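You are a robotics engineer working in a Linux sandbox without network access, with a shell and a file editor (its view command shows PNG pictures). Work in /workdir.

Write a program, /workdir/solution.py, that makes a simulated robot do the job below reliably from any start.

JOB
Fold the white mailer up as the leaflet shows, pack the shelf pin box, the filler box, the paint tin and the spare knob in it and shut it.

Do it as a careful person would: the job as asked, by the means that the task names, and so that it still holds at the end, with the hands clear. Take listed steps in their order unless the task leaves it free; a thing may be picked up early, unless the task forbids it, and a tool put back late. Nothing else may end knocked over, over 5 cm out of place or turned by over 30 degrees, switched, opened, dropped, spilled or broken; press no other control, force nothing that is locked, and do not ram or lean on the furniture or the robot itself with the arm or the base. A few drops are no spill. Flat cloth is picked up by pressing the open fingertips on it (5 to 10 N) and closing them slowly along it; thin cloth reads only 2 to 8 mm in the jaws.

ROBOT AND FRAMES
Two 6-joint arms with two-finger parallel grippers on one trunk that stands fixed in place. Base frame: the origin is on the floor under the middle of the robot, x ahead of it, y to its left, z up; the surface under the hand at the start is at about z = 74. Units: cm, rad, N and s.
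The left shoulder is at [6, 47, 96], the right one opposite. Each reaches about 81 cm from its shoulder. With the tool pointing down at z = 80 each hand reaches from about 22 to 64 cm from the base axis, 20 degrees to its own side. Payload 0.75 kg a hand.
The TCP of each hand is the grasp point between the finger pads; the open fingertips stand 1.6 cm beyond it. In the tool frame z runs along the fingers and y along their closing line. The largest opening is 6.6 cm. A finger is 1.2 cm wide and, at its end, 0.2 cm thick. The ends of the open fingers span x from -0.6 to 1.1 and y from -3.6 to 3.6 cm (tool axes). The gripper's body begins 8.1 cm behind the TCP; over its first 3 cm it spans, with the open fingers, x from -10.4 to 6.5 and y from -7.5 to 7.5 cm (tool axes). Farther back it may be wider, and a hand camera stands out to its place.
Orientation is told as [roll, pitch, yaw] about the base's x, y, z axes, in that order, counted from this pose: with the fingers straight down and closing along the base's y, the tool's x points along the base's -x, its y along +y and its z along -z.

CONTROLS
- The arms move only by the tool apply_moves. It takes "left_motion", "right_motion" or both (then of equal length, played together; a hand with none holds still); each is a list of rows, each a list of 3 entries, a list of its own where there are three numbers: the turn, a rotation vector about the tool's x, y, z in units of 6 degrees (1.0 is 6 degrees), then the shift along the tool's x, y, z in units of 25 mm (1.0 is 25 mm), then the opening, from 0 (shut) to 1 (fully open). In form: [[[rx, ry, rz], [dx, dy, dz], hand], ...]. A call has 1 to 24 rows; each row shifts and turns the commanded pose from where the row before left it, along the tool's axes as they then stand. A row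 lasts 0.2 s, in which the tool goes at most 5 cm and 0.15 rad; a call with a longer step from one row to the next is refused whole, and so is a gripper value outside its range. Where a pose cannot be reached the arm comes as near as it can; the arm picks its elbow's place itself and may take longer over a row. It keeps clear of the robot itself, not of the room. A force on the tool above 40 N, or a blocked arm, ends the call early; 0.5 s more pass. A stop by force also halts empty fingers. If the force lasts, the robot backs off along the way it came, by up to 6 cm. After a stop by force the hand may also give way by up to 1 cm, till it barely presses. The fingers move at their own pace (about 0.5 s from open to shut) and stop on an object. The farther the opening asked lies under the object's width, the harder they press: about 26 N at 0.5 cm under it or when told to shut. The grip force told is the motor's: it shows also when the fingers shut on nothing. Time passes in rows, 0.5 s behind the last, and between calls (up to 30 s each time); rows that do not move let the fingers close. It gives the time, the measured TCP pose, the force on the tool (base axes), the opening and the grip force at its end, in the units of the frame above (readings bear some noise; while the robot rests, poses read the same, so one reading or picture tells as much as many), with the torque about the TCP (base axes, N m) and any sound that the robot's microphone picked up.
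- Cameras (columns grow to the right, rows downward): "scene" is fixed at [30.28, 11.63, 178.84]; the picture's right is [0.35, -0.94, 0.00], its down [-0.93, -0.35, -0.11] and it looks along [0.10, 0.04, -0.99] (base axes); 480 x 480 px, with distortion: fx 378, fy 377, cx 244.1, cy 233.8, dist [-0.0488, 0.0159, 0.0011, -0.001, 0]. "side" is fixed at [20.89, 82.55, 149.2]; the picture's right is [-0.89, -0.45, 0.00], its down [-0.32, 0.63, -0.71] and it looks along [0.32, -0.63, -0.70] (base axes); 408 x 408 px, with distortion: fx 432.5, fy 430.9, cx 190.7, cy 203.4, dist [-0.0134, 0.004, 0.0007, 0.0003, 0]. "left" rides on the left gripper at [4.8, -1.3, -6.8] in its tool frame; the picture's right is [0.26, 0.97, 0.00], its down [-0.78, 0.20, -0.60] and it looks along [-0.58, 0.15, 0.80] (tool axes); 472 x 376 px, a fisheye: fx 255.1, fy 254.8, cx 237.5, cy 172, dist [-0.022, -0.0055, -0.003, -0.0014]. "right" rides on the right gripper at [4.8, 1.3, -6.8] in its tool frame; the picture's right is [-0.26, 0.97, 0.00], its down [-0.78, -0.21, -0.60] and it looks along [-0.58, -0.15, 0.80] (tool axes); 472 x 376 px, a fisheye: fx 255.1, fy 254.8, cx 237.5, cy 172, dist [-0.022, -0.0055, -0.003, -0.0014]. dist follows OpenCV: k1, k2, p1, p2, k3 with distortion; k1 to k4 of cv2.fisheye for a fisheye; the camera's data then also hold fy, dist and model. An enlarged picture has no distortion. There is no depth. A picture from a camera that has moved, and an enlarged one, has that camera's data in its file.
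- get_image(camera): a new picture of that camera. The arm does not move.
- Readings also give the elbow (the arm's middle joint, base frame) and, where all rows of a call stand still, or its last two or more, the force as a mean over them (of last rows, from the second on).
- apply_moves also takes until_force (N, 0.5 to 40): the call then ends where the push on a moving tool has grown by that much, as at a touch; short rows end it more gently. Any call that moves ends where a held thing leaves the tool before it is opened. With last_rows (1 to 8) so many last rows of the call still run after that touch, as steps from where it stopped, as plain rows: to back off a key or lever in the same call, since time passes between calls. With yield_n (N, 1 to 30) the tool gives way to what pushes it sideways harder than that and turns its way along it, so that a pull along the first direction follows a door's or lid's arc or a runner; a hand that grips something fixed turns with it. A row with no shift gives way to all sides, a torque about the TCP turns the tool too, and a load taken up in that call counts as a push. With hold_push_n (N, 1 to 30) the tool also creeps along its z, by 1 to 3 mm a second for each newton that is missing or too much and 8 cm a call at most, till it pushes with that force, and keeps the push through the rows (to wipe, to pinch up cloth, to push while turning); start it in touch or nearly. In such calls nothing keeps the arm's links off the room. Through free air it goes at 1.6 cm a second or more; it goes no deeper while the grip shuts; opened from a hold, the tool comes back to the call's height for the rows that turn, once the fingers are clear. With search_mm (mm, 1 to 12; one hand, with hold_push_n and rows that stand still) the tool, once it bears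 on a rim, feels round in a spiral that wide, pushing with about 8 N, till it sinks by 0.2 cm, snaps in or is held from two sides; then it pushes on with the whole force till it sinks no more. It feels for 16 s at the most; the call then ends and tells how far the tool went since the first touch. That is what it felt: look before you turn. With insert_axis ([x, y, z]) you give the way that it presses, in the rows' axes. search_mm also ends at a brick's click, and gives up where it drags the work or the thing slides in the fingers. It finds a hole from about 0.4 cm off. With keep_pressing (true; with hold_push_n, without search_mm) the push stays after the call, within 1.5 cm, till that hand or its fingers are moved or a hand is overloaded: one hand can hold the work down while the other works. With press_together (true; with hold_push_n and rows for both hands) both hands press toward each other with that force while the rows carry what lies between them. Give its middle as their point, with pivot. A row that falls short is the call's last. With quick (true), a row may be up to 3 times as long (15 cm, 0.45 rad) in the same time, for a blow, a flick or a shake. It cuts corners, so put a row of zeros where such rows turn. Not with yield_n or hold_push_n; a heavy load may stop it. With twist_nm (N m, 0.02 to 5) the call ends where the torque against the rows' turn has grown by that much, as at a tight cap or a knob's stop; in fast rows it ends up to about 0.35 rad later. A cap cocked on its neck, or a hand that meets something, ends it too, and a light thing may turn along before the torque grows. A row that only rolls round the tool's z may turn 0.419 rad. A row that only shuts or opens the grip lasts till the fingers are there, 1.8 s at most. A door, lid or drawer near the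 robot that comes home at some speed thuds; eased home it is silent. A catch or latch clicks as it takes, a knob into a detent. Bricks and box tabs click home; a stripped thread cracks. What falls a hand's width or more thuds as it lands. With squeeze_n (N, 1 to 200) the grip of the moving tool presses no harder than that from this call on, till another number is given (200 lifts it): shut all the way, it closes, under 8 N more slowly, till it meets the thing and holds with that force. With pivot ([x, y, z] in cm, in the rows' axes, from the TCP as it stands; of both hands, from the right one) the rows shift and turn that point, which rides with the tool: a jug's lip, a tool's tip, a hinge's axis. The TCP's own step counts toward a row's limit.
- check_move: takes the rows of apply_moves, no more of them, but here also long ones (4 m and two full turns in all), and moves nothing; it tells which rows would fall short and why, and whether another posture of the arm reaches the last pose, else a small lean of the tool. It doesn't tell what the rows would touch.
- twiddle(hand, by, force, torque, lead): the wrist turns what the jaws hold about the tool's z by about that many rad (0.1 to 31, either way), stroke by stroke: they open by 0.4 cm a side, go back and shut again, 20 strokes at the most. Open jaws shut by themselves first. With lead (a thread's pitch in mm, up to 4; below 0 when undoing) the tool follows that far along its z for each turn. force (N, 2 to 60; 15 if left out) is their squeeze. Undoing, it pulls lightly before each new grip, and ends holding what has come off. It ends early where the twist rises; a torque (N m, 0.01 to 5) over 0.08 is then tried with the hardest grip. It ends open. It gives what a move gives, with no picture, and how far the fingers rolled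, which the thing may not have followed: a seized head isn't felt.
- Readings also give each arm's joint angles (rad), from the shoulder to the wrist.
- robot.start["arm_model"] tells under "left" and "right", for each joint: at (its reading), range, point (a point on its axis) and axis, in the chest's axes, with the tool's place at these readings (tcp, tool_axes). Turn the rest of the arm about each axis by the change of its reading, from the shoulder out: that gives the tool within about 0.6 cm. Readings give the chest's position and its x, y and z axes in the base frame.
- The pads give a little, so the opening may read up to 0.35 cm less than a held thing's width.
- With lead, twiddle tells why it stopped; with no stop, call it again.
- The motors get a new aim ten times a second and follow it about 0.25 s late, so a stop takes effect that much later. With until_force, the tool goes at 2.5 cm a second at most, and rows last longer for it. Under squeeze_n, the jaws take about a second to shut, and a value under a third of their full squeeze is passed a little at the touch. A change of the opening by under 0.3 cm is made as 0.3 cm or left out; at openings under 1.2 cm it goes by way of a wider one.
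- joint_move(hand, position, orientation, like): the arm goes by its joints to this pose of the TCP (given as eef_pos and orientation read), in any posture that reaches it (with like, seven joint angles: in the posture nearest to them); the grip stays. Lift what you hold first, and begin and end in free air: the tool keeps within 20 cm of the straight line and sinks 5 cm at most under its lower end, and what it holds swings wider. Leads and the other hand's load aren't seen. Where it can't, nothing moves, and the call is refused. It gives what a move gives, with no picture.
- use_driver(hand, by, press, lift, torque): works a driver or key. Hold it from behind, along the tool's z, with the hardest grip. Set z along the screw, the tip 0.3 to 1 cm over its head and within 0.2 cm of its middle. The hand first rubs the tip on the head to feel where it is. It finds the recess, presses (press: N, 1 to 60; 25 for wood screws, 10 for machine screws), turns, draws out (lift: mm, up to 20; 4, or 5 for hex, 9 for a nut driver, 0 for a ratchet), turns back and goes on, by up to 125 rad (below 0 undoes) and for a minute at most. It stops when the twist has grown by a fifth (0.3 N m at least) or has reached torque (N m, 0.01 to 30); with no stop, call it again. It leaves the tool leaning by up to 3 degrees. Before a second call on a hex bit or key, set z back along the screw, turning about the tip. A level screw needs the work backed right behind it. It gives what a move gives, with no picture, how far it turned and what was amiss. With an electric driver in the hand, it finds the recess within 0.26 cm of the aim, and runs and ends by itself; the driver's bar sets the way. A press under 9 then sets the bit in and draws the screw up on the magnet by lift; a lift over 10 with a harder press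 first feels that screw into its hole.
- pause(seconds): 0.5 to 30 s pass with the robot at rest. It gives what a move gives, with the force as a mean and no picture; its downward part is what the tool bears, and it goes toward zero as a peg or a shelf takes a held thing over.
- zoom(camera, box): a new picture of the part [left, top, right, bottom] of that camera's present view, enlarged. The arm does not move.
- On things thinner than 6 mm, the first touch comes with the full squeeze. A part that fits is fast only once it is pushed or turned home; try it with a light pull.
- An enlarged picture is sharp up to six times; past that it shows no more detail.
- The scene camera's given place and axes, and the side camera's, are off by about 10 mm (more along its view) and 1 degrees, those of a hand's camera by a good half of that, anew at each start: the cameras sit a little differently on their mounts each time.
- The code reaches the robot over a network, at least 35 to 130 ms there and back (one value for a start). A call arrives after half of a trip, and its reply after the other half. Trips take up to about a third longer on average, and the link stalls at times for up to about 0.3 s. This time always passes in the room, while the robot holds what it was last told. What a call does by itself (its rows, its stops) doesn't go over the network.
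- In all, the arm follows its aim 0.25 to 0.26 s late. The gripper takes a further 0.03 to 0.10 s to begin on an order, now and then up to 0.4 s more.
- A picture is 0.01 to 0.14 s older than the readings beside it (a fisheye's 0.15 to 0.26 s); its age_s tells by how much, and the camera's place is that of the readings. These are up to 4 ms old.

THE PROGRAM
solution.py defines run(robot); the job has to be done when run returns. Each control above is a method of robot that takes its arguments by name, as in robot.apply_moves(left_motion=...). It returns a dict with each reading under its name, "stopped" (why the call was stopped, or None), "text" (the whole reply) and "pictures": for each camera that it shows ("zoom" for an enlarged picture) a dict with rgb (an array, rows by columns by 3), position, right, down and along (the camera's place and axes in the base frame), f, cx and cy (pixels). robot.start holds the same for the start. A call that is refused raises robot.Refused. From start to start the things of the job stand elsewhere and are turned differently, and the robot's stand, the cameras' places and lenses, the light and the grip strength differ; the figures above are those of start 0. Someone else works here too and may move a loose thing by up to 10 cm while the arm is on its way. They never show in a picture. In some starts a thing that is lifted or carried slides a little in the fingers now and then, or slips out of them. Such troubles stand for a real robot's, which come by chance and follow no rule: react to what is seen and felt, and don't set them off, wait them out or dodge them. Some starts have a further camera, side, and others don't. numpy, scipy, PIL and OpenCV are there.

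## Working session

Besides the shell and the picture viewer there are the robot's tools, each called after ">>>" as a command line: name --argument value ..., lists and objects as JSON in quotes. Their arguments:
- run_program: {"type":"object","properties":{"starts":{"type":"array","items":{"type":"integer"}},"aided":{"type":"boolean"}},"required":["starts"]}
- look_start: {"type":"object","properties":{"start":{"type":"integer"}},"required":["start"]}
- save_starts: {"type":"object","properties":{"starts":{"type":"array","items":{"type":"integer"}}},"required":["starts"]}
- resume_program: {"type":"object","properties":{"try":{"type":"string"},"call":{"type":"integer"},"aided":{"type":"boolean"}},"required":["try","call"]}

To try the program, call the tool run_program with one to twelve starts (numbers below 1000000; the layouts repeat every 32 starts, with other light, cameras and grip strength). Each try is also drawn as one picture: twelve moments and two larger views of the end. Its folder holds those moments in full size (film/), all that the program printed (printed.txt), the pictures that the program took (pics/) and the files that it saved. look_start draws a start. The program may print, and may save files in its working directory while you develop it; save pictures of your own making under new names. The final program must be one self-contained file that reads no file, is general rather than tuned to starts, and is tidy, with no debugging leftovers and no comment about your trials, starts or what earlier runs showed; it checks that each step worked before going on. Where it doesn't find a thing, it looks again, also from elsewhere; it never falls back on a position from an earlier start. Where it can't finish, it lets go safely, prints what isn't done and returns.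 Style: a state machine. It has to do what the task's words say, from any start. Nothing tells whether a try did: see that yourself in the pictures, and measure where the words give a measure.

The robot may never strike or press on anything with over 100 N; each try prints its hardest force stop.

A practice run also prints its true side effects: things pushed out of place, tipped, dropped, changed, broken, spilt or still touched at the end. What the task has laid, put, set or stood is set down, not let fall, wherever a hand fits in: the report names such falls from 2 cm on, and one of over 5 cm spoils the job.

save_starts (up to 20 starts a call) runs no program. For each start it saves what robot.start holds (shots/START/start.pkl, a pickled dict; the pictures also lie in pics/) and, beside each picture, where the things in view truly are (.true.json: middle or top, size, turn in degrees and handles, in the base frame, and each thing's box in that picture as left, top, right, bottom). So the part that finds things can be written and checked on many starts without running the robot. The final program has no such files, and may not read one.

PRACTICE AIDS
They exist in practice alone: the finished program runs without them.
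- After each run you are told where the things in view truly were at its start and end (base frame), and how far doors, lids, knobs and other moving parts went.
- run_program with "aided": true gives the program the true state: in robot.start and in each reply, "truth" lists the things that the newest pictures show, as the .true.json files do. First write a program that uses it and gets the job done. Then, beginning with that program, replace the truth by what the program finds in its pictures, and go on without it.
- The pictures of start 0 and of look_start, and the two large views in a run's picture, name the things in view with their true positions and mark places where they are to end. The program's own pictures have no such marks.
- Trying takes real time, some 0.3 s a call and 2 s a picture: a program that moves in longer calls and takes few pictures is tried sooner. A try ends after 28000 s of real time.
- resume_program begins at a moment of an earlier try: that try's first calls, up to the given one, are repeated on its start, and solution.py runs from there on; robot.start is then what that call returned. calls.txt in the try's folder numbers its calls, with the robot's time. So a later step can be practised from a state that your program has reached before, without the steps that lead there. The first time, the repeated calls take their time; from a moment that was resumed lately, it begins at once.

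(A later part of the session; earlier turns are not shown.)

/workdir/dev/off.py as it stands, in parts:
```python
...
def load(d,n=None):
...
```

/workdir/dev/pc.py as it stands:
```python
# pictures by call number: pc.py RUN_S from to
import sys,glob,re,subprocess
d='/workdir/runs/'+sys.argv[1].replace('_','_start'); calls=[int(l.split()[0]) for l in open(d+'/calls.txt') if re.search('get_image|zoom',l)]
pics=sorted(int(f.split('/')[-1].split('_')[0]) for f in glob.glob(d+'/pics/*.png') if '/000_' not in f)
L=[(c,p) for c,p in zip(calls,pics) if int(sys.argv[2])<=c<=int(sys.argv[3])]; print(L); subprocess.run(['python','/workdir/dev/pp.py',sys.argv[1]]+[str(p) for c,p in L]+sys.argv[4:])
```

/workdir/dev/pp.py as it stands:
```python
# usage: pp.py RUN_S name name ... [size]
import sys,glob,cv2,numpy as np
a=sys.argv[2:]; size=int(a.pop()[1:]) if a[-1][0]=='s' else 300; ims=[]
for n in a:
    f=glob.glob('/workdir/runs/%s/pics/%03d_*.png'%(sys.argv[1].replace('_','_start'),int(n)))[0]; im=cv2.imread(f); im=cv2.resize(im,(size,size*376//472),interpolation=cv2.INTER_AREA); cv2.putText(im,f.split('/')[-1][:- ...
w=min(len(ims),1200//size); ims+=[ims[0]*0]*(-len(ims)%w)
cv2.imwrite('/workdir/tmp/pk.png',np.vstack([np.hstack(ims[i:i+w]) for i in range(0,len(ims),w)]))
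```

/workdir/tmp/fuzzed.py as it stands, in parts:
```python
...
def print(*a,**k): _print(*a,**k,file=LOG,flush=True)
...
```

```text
truly, parts that move: white mailer front wall turns from 90 (shut) to 0 (open) degrees: 0 at the start, 0 to 142.1 on the way, 89.1 at the end; white mailer left outer wall turns from 90 (shut) to 0 (open) degrees: -0 at the start, -0.2 to 90.4 on the way, 89.5 at the end; white mailer back wall turns from 90 (shut) to 0 (open) degrees: -0 at the start, -0.2 to 138.4 on the way, 91.3 at the end; white mailer left front ear turns from 90 (shut) to 0 (open) degrees: -0 at the start, -15.3 to 159.9 on the way, 89.5 at the end; white mailer left wall top turns from 90 (shut) to 0 (open) degrees: 0 at the start, -0.3 to 98.8 on the way, 94.1 at the end; white mailer left back ear turns from 90 (shut) to 0 (open) degrees: 0 at the start, -5.7 to 149.4 on the way, 89.5 at the end; white mailer right outer wall turns from 90 (shut) to 0 (open) degrees: -0 at the start, -0 to 90.5 on the way, 89.5 at the end; white mailer left inner wall turns from 90 (shut) to 0 (open) degrees: 0 at the start, -0.2 to 106.8 on the way, 85.2 at the end
Trouble while folding the tuck flap: the mailer is not where it was expected
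The mailer is folded, packed and shut.

start 103: the program ran to its end; ended at 1215 s after 664 calls; force stops 0; side effects: none; picture: runs/089_start103/film.png
truly, at the start (base frame, cm): white mailer middle [41.6, 24.2, 74.1], turned 36.0 degrees; shelf pin box middle [44.5, -9.5, 75.4], turned -107.0 degrees; white mailer inside top [41.3, 24.6, 74.3], turned 36.0 degrees; filler box middle [40.9, -16.4, 75.3], turned -24.0 degrees; paint tin middle [35.5, -6.0, 75.5], turned -111.0 degrees; spare knob middle [32.4, -12.8, 75.5], turned -111.0 degrees; shallow blue tray middle [38.6, -11.2, 74.7], turned -111.0 degrees; white mailer left outer wall middle [32.1, 17.3, 74.1], turned to -0.0 degrees (shut 90.0, open 0.0); white mailer left wall top middle [29.5, 15.4, 74.1], turned to 0.0 degrees (shut 90.0, open 0.0); white mailer left inner wall middle [26.9, 13.5, 74.1], turned to 0.0 degrees (shut 90.0, open 0.0); white mailer left front ear middle [37.7, 11.2, 74.1], turned to -0.0 degrees (shut 90.0, open 0.0); white mailer left back ear middle [28.0, 24.4, 74.1], turned to 0.0 degrees (shut 90.0, open 0.0); white mailer front wall middle [46.5, 17.6, 74.1], turned to 0.0 degrees (shut 90.0, open 0.0); white mailer back wall middle [36.7, 30.9, 74.1], turned to -0.0 degrees (shut 90.0, open 0.0); white mailer left lid wing middle [23.9, 31.7, 74.1], turned to 0.0 degrees (shut 90.0, open 0.0); white mailer lid middle [31.8, 37.5, 74.1], turned to -0.0 degrees (shut 90.0, open 0.0)
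truly, at the end (base frame, cm): white mailer middle [48.0, 14.8, 74.1], turned -48.0 degrees; shelf pin box middle [50.4, 13.0, 75.3], turned 44.0 degrees; white mailer inside top [48.3, 15.1, 74.3], turned -48.0 degrees; filler box middle [45.0, 19.1, 75.2], turned 40.0 degrees; paint tin middle [49.2, 17.8, 75.4], turned 5.0 degrees; spare knob middle [46.3, 15.1, 75.4], turned -77.0 degrees; white mailer left wall top middle [42.3, 21.2, 79.9], turned to 93.3 degrees (shut 90.0, open 0.0); white mailer left back ear middle [44.5, 23.1, 76.9], turned to 89.5 degrees (shut 90.0, open 0.0); white mailer left outer wall middle [42.1, 21.4, 77.1], turned to 89.5 degrees (shut 90.0, open 0.0); white mailer left lid wing middle [43.0, 20.5, 77.6], turned to 94.0 degrees (shut 90.0, open 0.0); white mailer left inner wall middle [42.6, 20.9, 77.1], turned to 86.0 degrees (shut 90.0, open 0.0); white mailer left front ear middle [40.0, 19.1, 76.9], turned to 89.5 degrees (shut 90.0, open 0.0); white mailer lid middle [48.0, 14.8, 79.7], turned to 91.2 degrees (shut 90.0, open 0.0); white mailer back wall middle [52.0, 18.4, 77.1], turned to 91.3 degrees (shut 90.0, open 0.0); shallow blue tray middle [38.7, -10.2, 74.7], turned -110.0 degrees
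truly, parts that move: white mailer left outer wall turns from 90 (shut) to 0 (open) degrees: -0 at the start, -0 to 90.5 on the way, 89.5 at the end; white mailer left wall top turns from 90 (shut) to 0 (open) degrees: 0 at the start, -0.1 to 99.1 on the way, 93.3 at the end; white mailer left inner wall turns from 90 (shut) to 0 (open) degrees: 0 at the start, 0 to 109.7 on the way, 86 at the end; white mailer left front ear turns from 90 (shut) to 0 (open) degrees: -0 at the start, -11.8 to 154.4 on the way, 89.5 at the end; white mailer left back ear turns from 90 (shut) to 0 (open) degrees: 0 at the start, -1.4 to 157.8 on the way, 89.5 at the end; white mailer front wall turns from 90 (shut) to 0 (open) degrees: 0 at the start, 0 to 140.6 on the way, 89.1 at the end; white mailer back wall turns from 90 (shut) to 0 (open) degrees: -0 at the start, -0.4 to 138.2 on the way, 91.3 at the end; white mailer left lid wing turns from 90 (shut) to 0 (open) degrees: 0 at the start, 0 to 161.1 on the way, 94 at the end
The mailer is folded, packed and shut.

start 104: the program ran to its end; ended at 1337 s after 709 calls; force stops 1, the hardest at 40 N; side effects: none; picture: runs/089_start104/film.png
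truly, at the start (base frame, cm): white mailer middle [49.5, 31.0, 74.1], turned -164.0 degrees; shelf pin box middle [41.3, -11.2, 75.4], turned 92.0 degrees; white mailer inside top [49.6, 30.6, 74.3], turned -164.0 degrees; filler box middle [42.4, -3.5, 75.3], turned 175.0 degrees; paint tin middle [50.9, -11.5, 75.5], turned 88.0 degrees; spare knob middle [51.6, -4.0, 75.5], turned 88.0 degrees; white mailer right wall top middle [35.1, 27.0, 74.1], turned to -0.0 degrees (shut 90.0, open 0.0); white mailer right inner wall middle [32.0, 26.1, 74.1], turned to -0.0 degrees (shut 90.0, open 0.0); white mailer right outer wall middle [38.2, 27.8, 74.1], turned to -0.0 degrees (shut 90.0, open 0.0); white mailer right back ear middle [41.2, 20.2, 74.1], turned to 0.0 degrees (shut 90.0, open 0.0); white mailer right front ear middle [36.8, 35.9, 74.1], turned to -0.0 degrees (shut 90.0, open 0.0); white mailer right lid wing middle [44.5, 12.5, 74.1], turned to 0.0 degrees (shut 90.0, open 0.0); white mailer back wall middle [51.7, 23.0, 74.1], turned to -0.0 degrees (shut 90.0, open 0.0); white mailer front wall middle [47.3, 39.0, 74.1], turned to 0.0 degrees (shut 90.0, open 0.0); white mailer lid middle [53.9, 15.1, 74.1], turned to -0.0 degrees (shut 90.0, open 0.0); white mailer tuck flap middle [56.0, 7.7, 74.1], turned to -0.0 degrees (shut 90.0, open 0.0)
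truly, at the end (base frame, cm): white mailer middle [47.7, 16.2, 74.1], turned -38.0 degrees; shelf pin box middle [51.1, 14.7, 75.3], turned 51.0 degrees; white mailer inside top [47.9, 16.5, 74.3], turned -38.0 degrees; filler box middle [44.4, 19.2, 75.2], turned -128.0 degrees; paint tin middle [48.1, 18.8, 75.4], turned 176.0 degrees; spare knob middle [46.4, 15.2, 75.4], turned 86.0 degrees; white mailer left wall top middle [41.0, 21.5, 79.9], turned to 94.3 degrees (shut 90.0, open 0.0); white mailer left back ear middle [42.8, 23.8, 76.9], turned to 89.5 degrees (shut 90.0, open 0.0); white mailer left outer wall middle [40.7, 21.7, 77.1], turned to 89.5 degrees (shut 90.0, open 0.0); white mailer left lid wing middle [41.8, 20.9, 77.6], turned to 94.0 degrees (shut 90.0, open 0.0); white mailer left inner wall middle [41.3, 21.2, 77.1], turned to 84.9 degrees (shut 90.0, open 0.0); white mailer left front ear middle [39.1, 19.1, 76.9], turned to 89.5 degrees (shut 90.0, open 0.0); white mailer back wall middle [51.0, 20.4, 77.1], turned to 91.3 degrees (shut 90.0, open 0.0); white mailer lid middle [47.7, 16.2, 79.7], turned to 91.2 degrees (shut 90.0, open 0.0)
truly, parts that move: white mailer right wall top turns from 90 (shut) to 0 (open) degrees: -0 at the start, -0.5 to 99.2 on the way, 93.3 at the end; white mailer right inner wall turns from 90 (shut) to 0 (open) degrees: -0 at the start, -0.3 to 108.2 on the way, 86 at the end; white mailer right outer wall turns from 90 (shut) to 0 (open) degrees: -0 at the start, -0 to 90.4 on the way, 89.5 at the end; white mailer right back ear turns from 90 (shut) to 0 (open) degrees: 0 at the start, -4.2 to 152.3 on the way, 89.5 at the end; white mailer right front ear turns from 90 (shut) to 0 (open) degrees: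 -0 at the start, -8 to 155.9 on the way, 89.5 at the end; white mailer right lid wing turns from 90 (shut) to 0 (open) degrees: 0 at the start, -0.3 to 155.2 on the way, 90.7 at the end; white mailer back wall turns from 90 (shut) to 0 (open) degrees: -0 at the start, -0.4 to 137.7 on the way, 91.3 at the end; white mailer front wall turns from 90 (shut) to 0 (open) degrees: 0 at the start, 0 to 139 on the way, 89.1 at the end
Trouble while closing the sides: stopped in row 2 (left hand): the force on the tool passed its limit at 40 N (the readings are from after the stop); the commanded pose is now the measured one
Trouble while folding the tuck flap: the mailer is not where it was expected
The mailer is folded, packed and shut.

start 105: the program ran to its end; ended at 1376 s after 700 calls; force stops 0; side effects: none; picture: runs/089_start105/film.png
truly, at the start (base frame, cm): white mailer middle [46.1, 20.5, 74.1], turned -67.0 degrees; shelf pin box middle [47.5, -12.7, 75.4], turned -14.0 degrees; white mailer inside top [46.5, 20.6, 74.3], turned -67.0 degrees; filler box middle [54.6, -15.8, 75.3], turned 69.0 degrees; paint tin middle [44.5, -21.8, 75.5], turned -18.0 degrees; spare knob middle [51.6, -24.5, 75.5], turned -18.0 degrees; shallow blue tray middle [49.5, -18.4, 74.7], turned -18.0 degrees; white mailer front wall middle [38.5, 17.2, 74.1], turned to 0.0 degrees (shut 90.0, open 0.0); white mailer right front ear middle [42.8, 7.3, 74.1], turned to -0.0 degrees (shut 90.0, open 0.0); white mailer left front ear middle [34.3, 27.3, 74.1], turned to -0.0 degrees (shut 90.0, open 0.0); white mailer right outer wall middle [50.7, 9.7, 74.1], turned to -0.0 degrees (shut 90.0, open 0.0); white mailer left outer wall middle [41.5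, 31.3, 74.1], turned to -0.0 degrees (shut 90.0, open 0.0); white mailer right wall top middle [52.0, 6.7, 74.1], turned to 0.0 degrees (shut 90.0, open 0.0); white mailer left wall top middle [40.2, 34.3, 74.1], turned to 0.0 degrees (shut 90.0, open 0.0); white mailer right inner wall middle [53.2, 3.8, 74.1], turned to 0.0 degrees (shut 90.0, open 0.0); white mailer back wall middle [53.7, 23.7, 74.1], turned to -0.0 degrees (shut 90.0, open 0.0)
truly, at the end (base frame, cm): white mailer middle [47.9, 13.1, 74.1], turned -49.0 degrees; shelf pin box middle [50.0, 11.3, 75.3], turned 42.0 degrees; white mailer inside top [48.2, 13.4, 74.3], turned -49.0 degrees; filler box middle [44.9, 17.3, 75.2], turned 41.0 degrees; paint tin middle [49.0, 15.2, 75.4], turned 144.0 degrees; spare knob middle [46.1, 12.9, 75.4], turned 85.0 degrees; white mailer left wall top middle [42.3, 19.5, 79.9], turned to 93.4 degrees (shut 90.0, open 0.0); white mailer left back ear middle [44.5, 21.5, 76.9], turned to 89.5 degrees (shut 90.0, open 0.0); white mailer left outer wall middle [42.1, 19.8, 77.1], turned to 89.5 degrees (shut 90.0, open 0.0); white mailer left lid wing middle [42.9, 18.9, 77.6], turned to 92.2 degrees (shut 90.0, open 0.0); white mailer left inner wall middle [42.5, 19.3, 77.1], turned to 85.9 degrees (shut 90.0, open 0.0); white mailer left front ear middle [40.0, 17.5, 76.9], turned to 89.5 degrees (shut 90.0, open 0.0); shallow blue tray middle [49.5, -18.4, 74.7], turned -18.0 degrees; white mailer lid middle [47.9, 13.1, 79.7], turned to 91.2 degrees (shut 90.0, open 0.0); white mailer back wall middle [51.9, 16.6, 77.1], turned to 91.3 degrees (shut 90.0, open 0.0)
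truly, parts that move: white mailer front wall turns from 90 (shut) to 0 (open) degrees: 0 at the start, 0 to 140.3 on the way, 89.1 at the end; white mailer right front ear turns from 90 (shut) to 0 (open) degrees: -0 at the start, -10.5 to 150.7 on the way, 89.5 at the end; white mailer left front ear turns from 90 (shut) to 0 (open) degrees: -0 at the start, -10.5 to 153.6 on the way, 89.5 at the end; white mailer right outer wall turns from 90 (shut) to 0 (open) degrees: -0 at the start, -0.2 to 90.4 on the way, 89.5 at the end; white mailer left outer wall turns from 90 (shut) to 0 (open) degrees: -0 at the start, -1.2 to 90.4 on the way, 89.5 at the end; white mailer right wall top turns from 90 (shut) to 0 (open) degrees: 0 at the start, -0.1 to 99.7 on the way, 83.7 at the end; white mailer left wall top turns from 90 (shut) to 0 (open) degrees: 0 at the start, -0.7 to 97.6 on the way, 93.4 at the end; white mailer right inner wall turns from 90 (shut) to 0 (open) degrees: 0 at the start, 0 to 99.5 on the way, 95.6 at the end
Trouble while closing the sides: the mailer is not where it was expected
Trouble while closing the sides: the mailer is not where it was expected
Trouble while folding the lid's wings: the mailer is not where it was expected
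The mailer is folded, packed and shut.

start 106: the program ran to its end; ended at 1282 s after 677 calls; force stops 0; side effects: none; picture: runs/089_start106/film.png
truly, at the start (base frame, cm): white mailer middle [51.5, 25.9, 74.1], turned -1.0 degrees; shelf pin box middle [52.0, -13.5, 75.4], turned 147.0 degrees; white mailer inside top [51.5, 26.3, 74.3], turned -1.0 degrees; filler box middle [46.4, -8.3, 75.3], turned -130.0 degrees; paint tin middle [57.8, -5.9, 75.5], turned 143.0 degrees; spare knob middle [52.1, -1.0, 75.5], turned 143.0 degrees; shallow blue tray middle [52.0, -7.5, 74.7], turned 143.0 degrees; white mailer left wall top middle [36.6, 26.2, 74.1], turned to -0.0 degrees (shut 90.0, open 0.0); white mailer left outer wall middle [39.8, 26.1, 74.1], turned to -0.0 degrees (shut 90.0, open 0.0); white mailer left inner wall middle [33.4, 26.2, 74.1], turned to -0.0 degrees (shut 90.0, open 0.0); white mailer left front ear middle [40.5, 17.9, 74.1], turned to -0.0 degrees (shut 90.0, open 0.0); white mailer left back ear middle [40.8, 34.3, 74.1], turned to 0.0 degrees (shut 90.0, open 0.0); white mailer front wall middle [51.4, 17.7, 74.1], turned to 0.0 degrees (shut 90.0, open 0.0); white mailer back wall middle [51.7, 34.2, 74.1], turned to -0.0 degrees (shut 90.0, open 0.0); white mailer left lid wing middle [42.0, 42.6, 74.1], turned to 0.0 degrees (shut 90.0, open 0.0); white mailer lid middle [51.8, 42.4, 74.1], turned to -0.0 degrees (shut 90.0, open 0.0)
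truly, at the end (base frame, cm): white mailer middle [46.8, 21.7, 74.1], turned -40.0 degrees; shelf pin box middle [49.7, 20.1, 75.3], turned 51.0 degrees; white mailer inside top [47.1, 22.0, 74.3], turned -40.0 degrees; filler box middle [43.5, 25.5, 75.2], turned 49.0 degrees; paint tin middle [48.1, 24.6, 75.4], turned -9.0 degrees; spare knob middle [45.1, 21.6, 75.4], turned -36.0 degrees; white mailer left wall top middle [40.3, 27.1, 79.9], turned to 93.4 degrees (shut 90.0, open 0.0); white mailer left back ear middle [42.2, 29.4, 76.9], turned to 89.5 degrees (shut 90.0, open 0.0); white mailer left outer wall middle [40.0, 27.4, 77.1], turned to 89.5 degrees (shut 90.0, open 0.0); white mailer left lid wing middle [41.0, 26.6, 77.6], turned to 91.5 degrees (shut 90.0, open 0.0); white mailer left inner wall middle [40.6, 26.9, 77.1], turned to 85.9 degrees (shut 90.0, open 0.0); white mailer left front ear middle [38.3, 24.8, 76.9], turned to 89.5 degrees (shut 90.0, open 0.0); white mailer lid middle [46.9, 21.7, 79.7], turned to 91.4 degrees (shut 90.0, open 0.0); white mailer back wall middle [50.2, 25.8, 77.1], turned to 91.1 degrees (shut 90.0, open 0.0); white mailer tuck flap middle [43.5, 17.7, 76.9], turned to 88.1 degrees (shut 90.0, open 0.0); white mailer front wall middle [43.3, 17.5, 77.0], turned to 89.3 degrees (shut 90.0, open 0.0)
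truly, parts that move: white mailer left wall top turns from 90 (shut) to 0 (open) degrees: -0 at the start, -0.1 to 98.7 on the way, 93.4 at the end; white mailer left outer wall turns from 90 (shut) to 0 (open) degrees: -0 at the start, -0 to 90.4 on the way, 89.5 at the end; white mailer left inner wall turns from 90 (shut) to 0 (open) degrees: -0 at the start, -0 to 100.1 on the way, 85.9 at the end; white mailer left front ear turns from 90 (shut) to 0 (open) degrees: -0 at the start, -4.6 to 160.6 on the way, 89.5 at the end; white mailer left back ear turns from 90 (shut) to 0 (open) degrees: 0 at the start, -4.2 to 151.2 on the way, 89.5 at the end; white mailer front wall turns from 90 (shut) to 0 (open) degrees: 0 at the start, 0 to 137.9 on the way, 89.3 at the end; white mailer back wall turns from 90 (shut) to 0 (open) degrees: -0 at the start, -0.4 to 137.3 on the way, 91.1 at the end; white mailer left lid wing turns from 90 (shut) to 0 (open) degrees: 0 at the start, 0 to 156.8 on the way, 91.5 at the end
Trouble while packing the things: the filler box is not between the fingers
Trouble while folding the lid's wings: the mailer is not where it was expected
The mailer is folded, packed and shut.

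start 107: the program ran to its end; ended at 1302 s after 714 calls; force stops 1, the hardest at 40 N; side effects: none; picture: runs/089_start107/film.png
truly, at the start (base frame, cm): white mailer middle [38.5, 36.0, 74.1], turned -126.0 degrees; shelf pin box middle [33.7, -15.0, 75.4], turned 79.0 degrees; white mailer inside top [38.8, 35.8, 74.3], turned -126.0 degrees; filler box middle [36.4, -7.7, 75.3], turned 162.0 degrees; paint tin middle [43.0, -17.4, 75.5], turned 75.0 degrees; spare knob middle [45.3, -10.2, 75.5], turned 75.0 degrees; white mailer right back ear middle [38.6, 22.5, 74.1], turned to 0.0 degrees (shut 90.0, open 0.0); white mailer right wall top middle [29.6, 24.0, 74.1], turned to 0.0 degrees (shut 90.0, open 0.0); white mailer right outer wall middle [31.5, 26.6, 74.1], turned to -0.0 degrees (shut 90.0, open 0.0); white mailer right inner wall middle [27.7, 21.4, 74.1], turned to 0.0 degrees (shut 90.0, open 0.0); white mailer right lid wing middle [45.9, 18.3, 74.1], turned to 0.0 degrees (shut 90.0, open 0.0); white mailer back wall middle [45.2, 31.1, 74.1], turned to -0.0 degrees (shut 90.0, open 0.0); white mailer right front ear middle [25.5, 32.1, 74.1], turned to -0.0 degrees (shut 90.0, open 0.0); shallow blue tray middle [39.3, -12.6, 74.7], turned 75.0 degrees; white mailer lid middle [51.7, 26.3, 74.1], turned to -0.0 degrees (shut 90.0, open 0.0); white mailer front wall middle [31.8, 40.9, 74.1], turned to 0.0 degrees (shut 90.0, open 0.0)
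truly, at the end (base frame, cm): white mailer middle [45.2, 14.7, 74.1], turned 138.0 degrees; shelf pin box middle [42.0, 16.4, 75.3], turned -134.0 degrees; white mailer inside top [45.0, 14.4, 74.3], turned 138.0 degrees; filler box middle [47.9, 11.1, 75.2], turned -134.0 degrees; paint tin middle [44.3, 11.7, 75.4], turned -119.0 degrees; spare knob middle [46.5, 15.4, 75.4], turned 152.0 degrees; white mailer right wall top middle [38.9, 20.4, 79.9], turned to 93.2 degrees (shut 90.0, open 0.0); white mailer right front ear middle [40.9, 22.7, 76.9], turned to 89.5 degrees (shut 90.0, open 0.0); white mailer right outer wall middle [38.6, 20.6, 77.1], turned to 89.5 degrees (shut 90.0, open 0.0); white mailer right lid wing middle [39.6, 19.6, 77.6], turned to 96.8 degrees (shut 90.0, open 0.0); white mailer right inner wall middle [39.1, 20.2, 77.1], turned to 86.0 degrees (shut 90.0, open 0.0); white mailer right back ear middle [36.9, 18.2, 76.9], turned to 89.5 degrees (shut 90.0, open 0.0); white mailer front wall middle [48.8, 18.8, 77.0], turned to 89.1 degrees (shut 90.0, open 0.0); white mailer tuck flap middle [48.6, 18.6, 76.9], turned to 88.3 degrees (shut 90.0, open 0.0); white mailer lid middle [45.2, 14.7, 79.7], turned to 91.2 degrees (shut 90.0, open 0.0); shallow blue tray middle [38.9, -10.7, 74.7], turned 76.0 degrees
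truly, parts that move: white mailer right back ear turns from 90 (shut) to 0 (open) degrees: 0 at the start, -2.8 to 157.8 on the way, 89.5 at the end; white mailer right wall top turns from 90 (shut) to 0 (open) degrees: 0 at the start, -0.1 to 99.4 on the way, 93.2 at the end; white mailer right outer wall turns from 90 (shut) to 0 (open) degrees: -0 at the start, -0 to 90.5 on the way, 89.5 at the end; white mailer right inner wall turns from 90 (shut) to 0 (open) degrees: 0 at the start, 0 to 99.1 on the way, 86 at the end; white mailer right lid wing turns from 90 (shut) to 0 (open) degrees: 0 at the start, 0 to 165.4 on the way, 96.8 at the end; white mailer back wall turns from 90 (shut) to 0 (open) degrees: -0 at the start, -0.2 to 137.2 on the way, 91.3 at the end; white mailer right front ear turns from 90 (shut) to 0 (open) degrees: -0 at the start, -5.2 to 155.8 on the way, 89.5 at the end; white mailer lid turns from 90 (shut) to 0 (open) degrees: -0 at the start, -4.2 to 91.2 on the way, 91.2 at the end
Trouble while standing the front and back walls up: stopped in row 7 (left hand): the force on the tool passed its limit at 40 N (the readings are from after the stop); the commanded pose is now the measured one
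Trouble while turning the ears in: the mailer is not where it was expected
Trouble while packing the things: the filler box is not between the fingers
Trouble while folding the lid's wings: the mailer is not where it was expected
Trouble while folding the tuck flap: the mailer is not where it was expected
The mailer is folded, packed and shut.

start 108: the program ran to its end; ended at 1260 s after 657 calls; force stops 0; side effects: none; picture: runs/089_start108/film.png
truly, at the start (base frame, cm): white mailer middle [37.9, 25.6, 74.1], turned -151.0 degrees; shelf pin box middle [34.0, -23.4, 75.4], turned 123.0 degrees; white mailer inside top [38.1, 25.2, 74.3], turned -151.0 degrees; filler box middle [31.0, -16.3, 75.3], turned -154.0 degrees; paint tin middle [42.4, -18.7, 75.5], turned 119.0 degrees; spare knob middle [39.1, -11.9, 75.5], turned 119.0 degrees; white mailer right back ear middle [32.4, 13.2, 74.1], turned to 0.0 degrees (shut 90.0, open 0.0); white mailer right outer wall middle [27.7, 19.9, 74.1], turned to -0.0 degrees (shut 90.0, open 0.0); white mailer right lid wing middle [37.4, 6.4, 74.1], turned to 0.0 degrees (shut 90.0, open 0.0); white mailer right wall top middle [24.8, 18.3, 74.1], turned to -0.0 degrees (shut 90.0, open 0.0); white mailer back wall middle [42.0, 18.3, 74.1], turned to -0.0 degrees (shut 90.0, open 0.0); white mailer right inner wall middle [22.1, 16.7, 74.1], turned to -0.0 degrees (shut 90.0, open 0.0); shallow blue tray middle [36.4, -17.8, 74.7], turned 119.0 degrees; white mailer lid middle [45.9, 11.2, 74.1], turned to -0.0 degrees (shut 90.0, open 0.0); white mailer right front ear middle [24.5, 27.4, 74.1], turned to -0.0 degrees (shut 90.0, open 0.0); white mailer tuck flap middle [49.7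, 4.4, 74.1], turned to -0.0 degrees (shut 90.0, open 0.0)
truly, at the end (base frame, cm): white mailer middle [49.1, 13.8, 74.1], turned -49.0 degrees; shelf pin box middle [51.3, 12.1, 75.3], turned -140.0 degrees; white mailer inside top [49.4, 14.0, 74.3], turned -49.0 degrees; filler box middle [46.6, 17.8, 75.2], turned -140.0 degrees; paint tin middle [50.2, 16.5, 75.4], turned 77.0 degrees; spare knob middle [47.1, 14.1, 75.4], turned 171.0 degrees; white mailer left wall top middle [43.5, 20.3, 79.9], turned to 93.4 degrees (shut 90.0, open 0.0); shallow blue tray middle [36.5, -18.3, 74.7], turned 118.0 degrees; white mailer left back ear middle [45.8, 22.2, 76.9], turned to 89.5 degrees (shut 90.0, open 0.0); white mailer left outer wall middle [43.3, 20.5, 77.1], turned to 89.5 degrees (shut 90.0, open 0.0); white mailer left lid wing middle [44.2, 19.6, 77.6], turned to 94.6 degrees (shut 90.0, open 0.0); white mailer left inner wall middle [43.8, 20.0, 77.1], turned to 85.9 degrees (shut 90.0, open 0.0); white mailer left front ear middle [41.2, 18.3, 76.9], turned to 89.5 degrees (shut 90.0, open 0.0); white mailer lid middle [49.1, 13.8, 79.7], turned to 91.5 degrees (shut 90.0, open 0.0); white mailer back wall middle [53.1, 17.2, 77.1], turned to 91.1 degrees (shut 90.0, open 0.0)
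truly, parts that move: white mailer right back ear turns from 90 (shut) to 0 (open) degrees: 0 at the start, -3.2 to 151.8 on the way, 89.5 at the end; white mailer right outer wall turns from 90 (shut) to 0 (open) degrees: -0 at the start, -0.4 to 90.4 on the way, 89.6 at the end; white mailer right lid wing turns from 90 (shut) to 0 (open) degrees: 0 at the start, 0 to 157.4 on the way, 91.6 at the end; white mailer right wall top turns from 90 (shut) to 0 (open) degrees: -0 at the start, -0.3 to 99.5 on the way, 82 at the end; white mailer back wall turns from 90 (shut) to 0 (open) degrees: -0 at the start, -0.1 to 137.1 on the way, 91.1 at the end; white mailer right inner wall turns from 90 (shut) to 0 (open) degrees: -0 at the start, -0.1 to 109.1 on the way, 97.3 at the end; white mailer lid turns from 90 (shut) to 0 (open) degrees: -0 at the start, -4.2 to 91.5 on the way, 91.5 at the end; white mailer right front ear turns from 90 (shut) to 0 (open) degrees: -0 at the start, -5.3 to 155 on the way, 89.5 at the end
The mailer is folded, packed and shut.

start 109: the program ran to its end; ended at 1474 s after 754 calls; force stops 2, the hardest at 57 N; side effects: none; picture: runs/089_start109/film.png
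truly, at the start (base frame, cm): white mailer middle [43.0, 25.9, 74.1], turned -58.0 degrees; shelf pin box middle [39.9, -3.1, 75.4], turned -75.0 degrees; white mailer inside top [43.4, 26.1, 74.3], turned -58.0 degrees; filler box middle [40.6, -10.8, 75.3], turned 8.0 degrees; paint tin middle [30.5, -4.9, 75.5], turned -79.0 degrees; spare knob middle [31.5, -12.3, 75.5], turned -79.0 degrees; white mailer front wall middle [36.0, 21.5, 74.1], turned to 0.0 degrees (shut 90.0, open 0.0); white mailer left front ear middle [30.3, 30.7, 74.1], turned to -0.0 degrees (shut 90.0, open 0.0); shallow blue tray middle [35.9, -7.6, 74.7], turned -79.0 degrees; white mailer left outer wall middle [36.8, 35.8, 74.1], turned to -0.0 degrees (shut 90.0, open 0.0); white mailer left wall top middle [35.1, 38.6, 74.1], turned to 0.0 degrees (shut 90.0, open 0.0); white mailer right front ear middle [41.9, 12.3, 74.1], turned to -0.0 degrees (shut 90.0, open 0.0); white mailer left inner wall middle [33.4, 41.3, 74.1], turned to 0.0 degrees (shut 90.0, open 0.0); white mailer back wall middle [50.1, 30.3, 74.1], turned to -0.0 degrees (shut 90.0, open 0.0); white mailer right outer wall middle [49.3, 15.9, 74.1], turned to -0.0 degrees (shut 90.0, open 0.0); white mailer left back ear middle [44.2, 39.4, 74.1], turned to 0.0 degrees (shut 90.0, open 0.0)
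truly, at the end (base frame, cm): white mailer middle [45.2, 16.8, 74.1], turned 139.0 degrees; shelf pin box middle [41.7, 18.2, 75.3], turned -130.0 degrees; white mailer inside top [44.9, 16.5, 74.3], turned 139.0 degrees; filler box middle [48.5, 14.1, 75.2], turned 50.0 degrees; paint tin middle [44.1, 14.2, 75.4], turned -100.0 degrees; spare knob middle [46.8, 17.7, 75.4], turned -133.0 degrees; white mailer right wall top middle [38.7, 22.4, 79.9], turned to 93.2 degrees (shut 90.0, open 0.0); white mailer right front ear middle [40.7, 24.7, 76.9], turned to 89.5 degrees (shut 90.0, open 0.0); white mailer right outer wall middle [38.5, 22.6, 77.1], turned to 89.5 degrees (shut 90.0, open 0.0); white mailer right lid wing middle [39.4, 21.7, 77.6], turned to 92.3 degrees (shut 90.0, open 0.0); white mailer right inner wall middle [39.0, 22.1, 77.1], turned to 86.1 degrees (shut 90.0, open 0.0); white mailer right back ear middle [36.8, 20.1, 76.9], turned to 89.5 degrees (shut 90.0, open 0.0); white mailer front wall middle [48.7, 20.9, 77.0], turned to 89.1 degrees (shut 90.0, open 0.0); white mailer tuck flap middle [48.5, 20.7, 76.9], turned to 88.3 degrees (shut 90.0, open 0.0); white mailer lid middle [45.2, 16.8, 79.7], turned to 91.2 degrees (shut 90.0, open 0.0)
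truly, parts that move: white mailer front wall turns from 90 (shut) to 0 (open) degrees: 0 at the start, 0 to 137.8 on the way, 89.1 at the end; white mailer left front ear turns from 90 (shut) to 0 (open) degrees: -0 at the start, -3.3 to 156.4 on the way, 89.5 at the end; white mailer left outer wall turns from 90 (shut) to 0 (open) degrees: -0 at the start, -0 to 90.4 on the way, 89.5 at the end; white mailer left wall top turns from 90 (shut) to 0 (open) degrees: 0 at the start, -0.1 to 99.6 on the way, 93.8 at the end; white mailer right front ear turns from 90 (shut) to 0 (open) degrees: -0 at the start, -5.4 to 147.8 on the way, 89.5 at the end; white mailer left inner wall turns from 90 (shut) to 0 (open) degrees: 0 at the start, 0 to 110.1 on the way, 85.4 at the end; white mailer back wall turns from 90 (shut) to 0 (open) degrees: -0 at the start, -0.2 to 137.5 on the way, 91.3 at the end; white mailer right outer wall turns from 90 (shut) to 0 (open) degrees: -0 at the start, -0.4 to 90.5 on the way, 89.5 at the end
Trouble while closing the sides: stopped in row 23 (left hand): the force on the tool passed its limit at 57 N (the readings are from after the stop); the commanded pose is now the measured one
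Trouble while closing the sides: stopped in row 2 (left hand): the force on the tool passed its limit at 40 N (the readings are from after the stop); the commanded pose is now the measured one
Trouble while packing the things: the filler box is not between the fingers
Trouble while folding the tuck flap: the mailer is not where it was expected
The mailer is folded, packed and shut.

start 110: the program ran to its end; ended at 1242 s after 630 calls; force stops 0; side effects: none; picture: runs/089_start110/film.png
truly, at the start (base frame, cm): white mailer middle [44.6, 30.2, 74.1], turned -60.0 degrees; shelf pin box middle [51.1, -9.5, 75.4], turned -177.0 degrees; white mailer inside top [44.9, 30.4, 74.3], turned -60.0 degrees; filler box middle [43.4, -8.5, 75.3], turned -94.0 degrees; paint tin middle [51.3, 0.1, 75.5], turned 179.0 degrees; spare knob middle [43.8, 0.7, 75.5], turned 179.0 degrees; white mailer front wall middle [37.4, 26.1, 74.1], turned to 0.0 degrees (shut 90.0, open 0.0); white mailer right front ear middle [43.0, 16.7, 74.1], turned to -0.0 degrees (shut 90.0, open 0.0); white mailer right outer wall middle [50.5, 20.1, 74.1], turned to -0.0 degrees (shut 90.0, open 0.0); white mailer right wall top middle [52.1, 17.3, 74.1], turned to 0.0 degrees (shut 90.0, open 0.0); white mailer left front ear middle [32.0, 35.5, 74.1], turned to -0.0 degrees (shut 90.0, open 0.0); shallow blue tray middle [47.5, -4.6, 74.7], turned 179.0 degrees; white mailer back wall middle [51.7, 34.4, 74.1], turned to -0.0 degrees (shut 90.0, open 0.0); white mailer right inner wall middle [53.7, 14.5, 74.1], turned to 0.0 degrees (shut 90.0, open 0.0); white mailer right back ear middle [57.1, 25.0, 74.1], turned to 0.0 degrees (shut 90.0, open 0.0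); white mailer left outer wall middle [38.6, 40.4, 74.1], turned to -0.0 degrees (shut 90.0, open 0.0)
truly, at the end (base frame, cm): white mailer middle [41.2, 19.6, 74.1], turned 148.0 degrees; shelf pin box middle [38.0, 21.3, 75.3], turned -120.0 degrees; white mailer inside top [41.0, 19.3, 74.3], turned 148.0 degrees; filler box middle [44.4, 16.8, 75.2], turned -124.0 degrees; paint tin middle [40.4, 17.1, 75.4], turned -157.0 degrees; spare knob middle [42.3, 19.9, 75.4], turned -115.0 degrees; white mailer right wall top middle [34.0, 24.2, 79.9], turned to 92.9 degrees (shut 90.0, open 0.0); white mailer right front ear middle [35.6, 26.8, 76.9], turned to 89.5 degrees (shut 90.0, open 0.0); white mailer right lid wing middle [34.8, 23.6, 77.6], turned to 94.6 degrees (shut 90.0, open 0.0); white mailer right outer wall middle [33.7, 24.3, 77.1], turned to 89.5 degrees (shut 90.0, open 0.0); white mailer right inner wall middle [34.3, 24.0, 77.1], turned to 86.4 degrees (shut 90.0, open 0.0); white mailer front wall middle [44.1, 24.2, 77.0], turned to 89.3 degrees (shut 90.0, open 0.0); white mailer tuck flap middle [43.9, 24.0, 76.9], turned to 88.1 degrees (shut 90.0, open 0.0); white mailer lid middle [41.2, 19.6, 79.7], turned to 91.5 degrees (shut 90.0, open 0.0); white mailer right back ear middle [32.4, 21.6, 76.9], turned to 89.5 degrees (shut 90.0, open 0.0); white mailer left wall top middle [48.4, 15.1, 79.9], turned to 93.1 degrees (shut 90.0, open 0.0)
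truly, parts that move: white mailer front wall turns from 90 (shut) to 0 (open) degrees: 0 at the start, 0 to 138.9 on the way, 89.3 at the end; white mailer right front ear turns from 90 (shut) to 0 (open) degrees: -0 at the start, -8 to 154.2 on the way, 89.5 at the end; white mailer right outer wall turns from 90 (shut) to 0 (open) degrees: -0 at the start, -0 to 90.4 on the way, 89.5 at the end; white mailer right wall top turns from 90 (shut) to 0 (open) degrees: 0 at the start, -0.1 to 99.2 on the way, 92.9 at the end; white mailer left front ear turns from 90 (shut) to 0 (open) degrees: -0 at the start, -6.4 to 154.3 on the way, 89.5 at the end; white mailer back wall turns from 90 (shut) to 0 (open) degrees: -0 at the start, -0.1 to 138.6 on the way, 91.1 at the end; white mailer right inner wall turns from 90 (shut) to 0 (open) degrees: 0 at the start, 0 to 100.8 on the way, 86.4 at the end; white mailer right back ear turns from 90 (shut) to 0 (open) degrees: 0 at the start, -1.4 to 157.2 on the way, 89.5 at the end
The mailer is folded, packed and shut.

start 111: the program ran to its end; ended at 1183 s after 626 calls; force stops 0; side effects: none; picture: runs/089_start111/film.png
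truly, at the start (base frame, cm): white mailer middle [32.9, 23.6, 74.1], turned -66.0 degrees; shelf pin box middle [37.4, -7.9, 75.4], turned -76.0 degrees; white mailer inside top [33.3, 23.8, 74.3], turned -66.0 degrees; filler box middle [37.9, -15.6, 75.3], turned 7.0 degrees; paint tin middle [27.9, -9.5, 75.5], turned -80.0 degrees; spare knob middle [28.8, -17.0, 75.5], turned -80.0 degrees; shallow blue tray middle [33.3, -12.4, 74.7], turned -80.0 degrees; white mailer back wall middle [40.5, 27.0, 74.1], turned to -0.0 degrees (shut 90.0, open 0.0); white mailer right back ear middle [44.8, 17.1, 74.1], turned to 0.0 degrees (shut 90.0, open 0.0); white mailer right outer wall middle [37.7, 12.9, 74.1], turned to -0.0 degrees (shut 90.0, open 0.0); white mailer right wall top middle [39.1, 9.9, 74.1], turned to 0.0 degrees (shut 90.0, open 0.0); white mailer lid middle [47.9, 30.4, 74.1], turned to -0.0 degrees (shut 90.0, open 0.0); white mailer right lid wing middle [52.0, 21.4, 74.1], turned to 0.0 degrees (shut 90.0, open 0.0); white mailer front wall middle [25.4, 20.2, 74.1], turned to 0.0 degrees (shut 90.0, open 0.0); white mailer right inner wall middle [40.4, 7.0, 74.1], turned to 0.0 degrees (shut 90.0, open 0.0); white mailer right front ear middle [29.9, 10.4, 74.1], turned to -0.0 degrees (shut 90.0, open 0.0)
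truly, at the end (base frame, cm): white mailer middle [44.3, 12.7, 74.1], turned 139.0 degrees; shelf pin box middle [41.6, 14.6, 75.3], turned -131.0 degrees; white mailer inside top [44.1, 12.4, 74.3], turned 139.0 degrees; filler box middle [47.4, 9.2, 75.2], turned -134.0 degrees; paint tin middle [42.8, 10.0, 75.4], turned -82.0 degrees; spare knob middle [46.0, 13.7, 75.4], turned -9.0 degrees; white mailer right wall top middle [37.9, 18.3, 79.9], turned to 92.8 degrees (shut 90.0, open 0.0); white mailer right front ear middle [39.9, 20.6, 76.9], turned to 89.5 degrees (shut 90.0, open 0.0); white mailer right outer wall middle [37.7, 18.5, 77.1], turned to 89.5 degrees (shut 90.0, open 0.0); white mailer right lid wing middle [38.6, 17.6, 77.6], turned to 94.0 degrees (shut 90.0, open 0.0); white mailer right inner wall middle [38.2, 18.0, 77.1], turned to 86.5 degrees (shut 90.0, open 0.0); white mailer right back ear middle [36.0, 16.1, 76.9], turned to 89.5 degrees (shut 90.0, open 0.0); white mailer front wall middle [47.9, 16.8, 77.0], turned to 89.2 degrees (shut 90.0, open 0.0); white mailer tuck flap middle [47.7, 16.6, 76.9], turned to 88.3 degrees (shut 90.0, open 0.0); shallow blue tray middle [33.3, -12.4, 74.7], turned -80.0 degrees; white mailer lid middle [44.3, 12.7, 79.7], turned to 91.3 degrees (shut 90.0, open 0.0)
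truly, parts that move: white mailer back wall turns from 90 (shut) to 0 (open) degrees: -0 at the start, -0.2 to 137.4 on the way, 91.3 at the end; white mailer right back ear turns from 90 (shut) to 0 (open) degrees: 0 at the start, -1.4 to 154.2 on the way, 89.5 at the end; white mailer right outer wall turns from 90 (shut) to 0 (open) degrees: -0 at the start, -0 to 90.4 on the way, 89.5 at the end; white mailer right wall top turns from 90 (shut) to 0 (open) degrees: 0 at the start, -0.1 to 99.1 on the way, 92.8 at the end; white mailer lid turns from 90 (shut) to 0 (open) degrees: -0 at the start, -4.5 to 91.3 on the way, 91.3 at the end; white mailer right lid wing turns from 90 (shut) to 0 (open) degrees: 0 at the start, -0.1 to 160.5 on the way, 94 at the end; white mailer front wall turns from 90 (shut) to 0 (open) degrees: 0 at the start, 0 to 137.9 on the way, 89.2 at the end; white mailer right inner wall turns from 90 (shut) to 0 (open) degrees: 0 at the start, 0 to 108.7 on the way, 86.5 at the end
The mailer is folded, packed and shut.
```

```bash
cd /workdir; cp solution.py keep/solution_089.py; python dev/pc.py 089_84 440 540 s240
```

```text
[(441, 492), (455, 506), (464, 516), (473, 525), (476, 528), (481, 533), (484, 536), (489, 542), (493, 546), (497, 550), (502, 555), (505, 558), (509, 562), (513, 567), (517, 571), (532, 586)]
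```

View /workdir/tmp/pk.png

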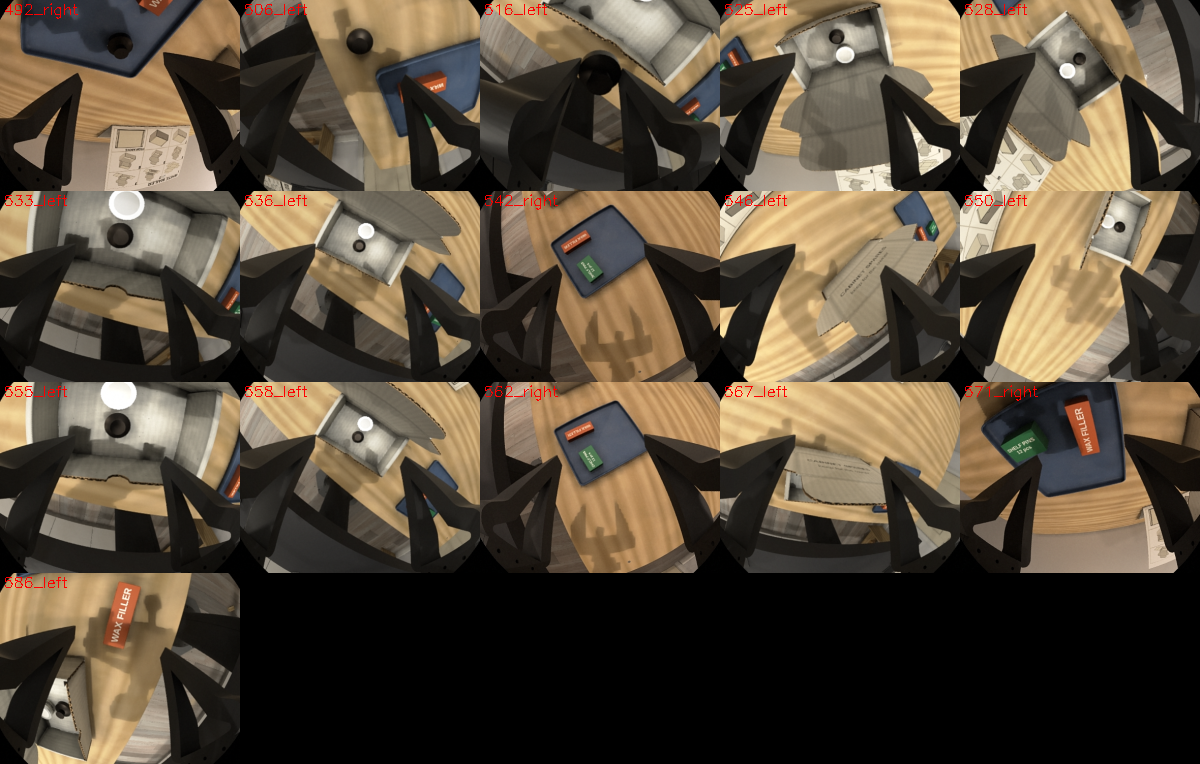

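```bash
cd /workdir && sed -n 453,475p runs/089_start84/calls.txt | tr '\n' '|'; python - <<'E'
import cv2,numpy as np,json
fs=['089_start84/pics/506_left','089_start84/pics/516_left','088_start94/pics/457_left']
ims=[]
for f in fs:
    im=cv2.imread('runs/'+f+'.png'); print(json.load(open('runs/'+f+'.json')))
    im=(255*(im/255.)**.45).astype(np.uint8); ims.append(cv2.resize(im[30:250,130:350],None,fx=2,fy=2,interpolation=cv2.INTER_CUBIC))
cv2.imwrite('tmp/a.png',np.hstack(ims))
E
grep -h "left the tool" runs/0[6-8]*/printed.txt | sort | uniq -c; grep -l "left the tool" runs/0[6-8]*/printed.txt runs/0[6-8]*/log.txt; grep -h "TROUBLE\|slip" runs/0[6-8]*/log.txt | head
```

```text
453 868.3 s apply_moves|454 869.4 s pause|455 869.4 s get_image|456 871.1 s apply_moves|457 872.0 s apply_moves|458 873.2 s apply_moves|459 876.8 s apply_moves|460 878.1 s apply_moves|461 878.9 s apply_moves|462 880.5 s apply_moves|463 881.6 s pause|464 881.6 s get_image|465 884.4 s apply_moves|466 885.9 s pause|467 887.1 s apply_moves|468 887.8 s joint_move|469 889.2 s apply_moves|470 890.8 s apply_moves|471 894.6 s apply_moves|472 895.6 s pause|473 895.7 s get_image|474 899.1 s apply_moves|475 900.1 s pause|{'position': [33.69, 6.21, 89.21], 'right': [0.9543, -0.2986, 0.0153], 'down': [-0.249, -0.7653, 0.5937], 'along': [-0.1655, -0.5703, -0.8046], 'f': 255.1, 'cx': 237.5, 'cy': 172.0, 'fy': 254.8, 'dist': [-0.022, -0.0055, -0.003, -0.0014], 'model': 'fisheye', 'age_s': 0.166}
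{'position': [38.54, 23.6, 93.14], 'right': [0.6862, -0.7273, 0.0145], 'down': [-0.5942, -0.5489, 0.5879], 'along': [-0.4196, -0.412, -0.8088], 'f': 255.1, 'cx': 237.5, 'cy': 172.0, 'fy': 254.8, 'dist': [-0.022, -0.0055, -0.003, -0.0014], 'model': 'fisheye', 'age_s': 0.179}
{'position': [38.54, 10.8, 93.41], 'right': [0.6171, -0.7869, 0.002], 'down': [-0.6481, -0.5069, 0.5683], 'along': [-0.4462, -0.352, -0.8228], 'f': 255.1, 'cx': 237.5, 'cy': 172.0, 'fy': 254.8, 'dist': [-0.022, -0.0055, -0.003, -0.0014], 'model': 'fisheye', 'age_s': 0.24}
      1 Trouble while packing the things: stopped in row 17 (right hand): the held thing left the tool; the commanded pose is now the measured one
      1 Trouble while packing the things: stopped in row 3 (left hand): the held thing left the tool; the commanded pose is now the measured one
      2 Trouble while packing the things: stopped in row 4 (left hand): the held thing left the tool; the commanded pose is now the measured one
      2 Trouble while packing the things: stopped in row 4 (right hand): the held thing left the tool; the commanded pose is now the measured one
      1 Trouble while standing the front and back walls up: stopped in row 8 (left hand): the held thing left the tool; the commanded pose is now the measured one
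runs/066_start39/printed.txt
runs/074_start1005/printed.txt
runs/074_start71/printed.txt
runs/078_start74/printed.txt
runs/078_start75/printed.txt
runs/078_start79/printed.txt
runs/089_start84/printed.txt
runs/063_start0/log.txt
runs/063_start1/log.txt
runs/063_start11/log.txt
runs/063_start14/log.txt
runs/063_start21/log.txt
runs/063_start3/log.txt
runs/063_start8/log.txt
runs/064_start10/log.txt
runs/064_start12/log.txt
runs/064_start13/log.txt
runs/064_start15/log.txt
runs/064_start16/log.txt
runs/064_start2/log.txt
runs/064_start4/log.txt
runs/064_start6/log.txt
runs/064_start7/log.txt
runs/064_start9/log.txt
runs/065_start19/log.txt
runs/065_start22/log.txt
runs/065_start24/log.txt
runs/065_start25/log.txt
runs/065_start26/log.txt
runs/065_start27/log.txt
runs/065_start28/log.txt
runs/065_start29/log.txt
runs/065_start30/log.txt
runs/067_start36/log.txt
runs/067_start42/log.txt
runs/067_start43/log.txt
runs/067_start46/log.txt
runs/067_start47/log.txt
runs/067_start48/log.txt
runs/067_start49/log.txt
runs/067_start50/log.txt
runs/067_start53/log.txt
runs/067_start63/log.txt
```

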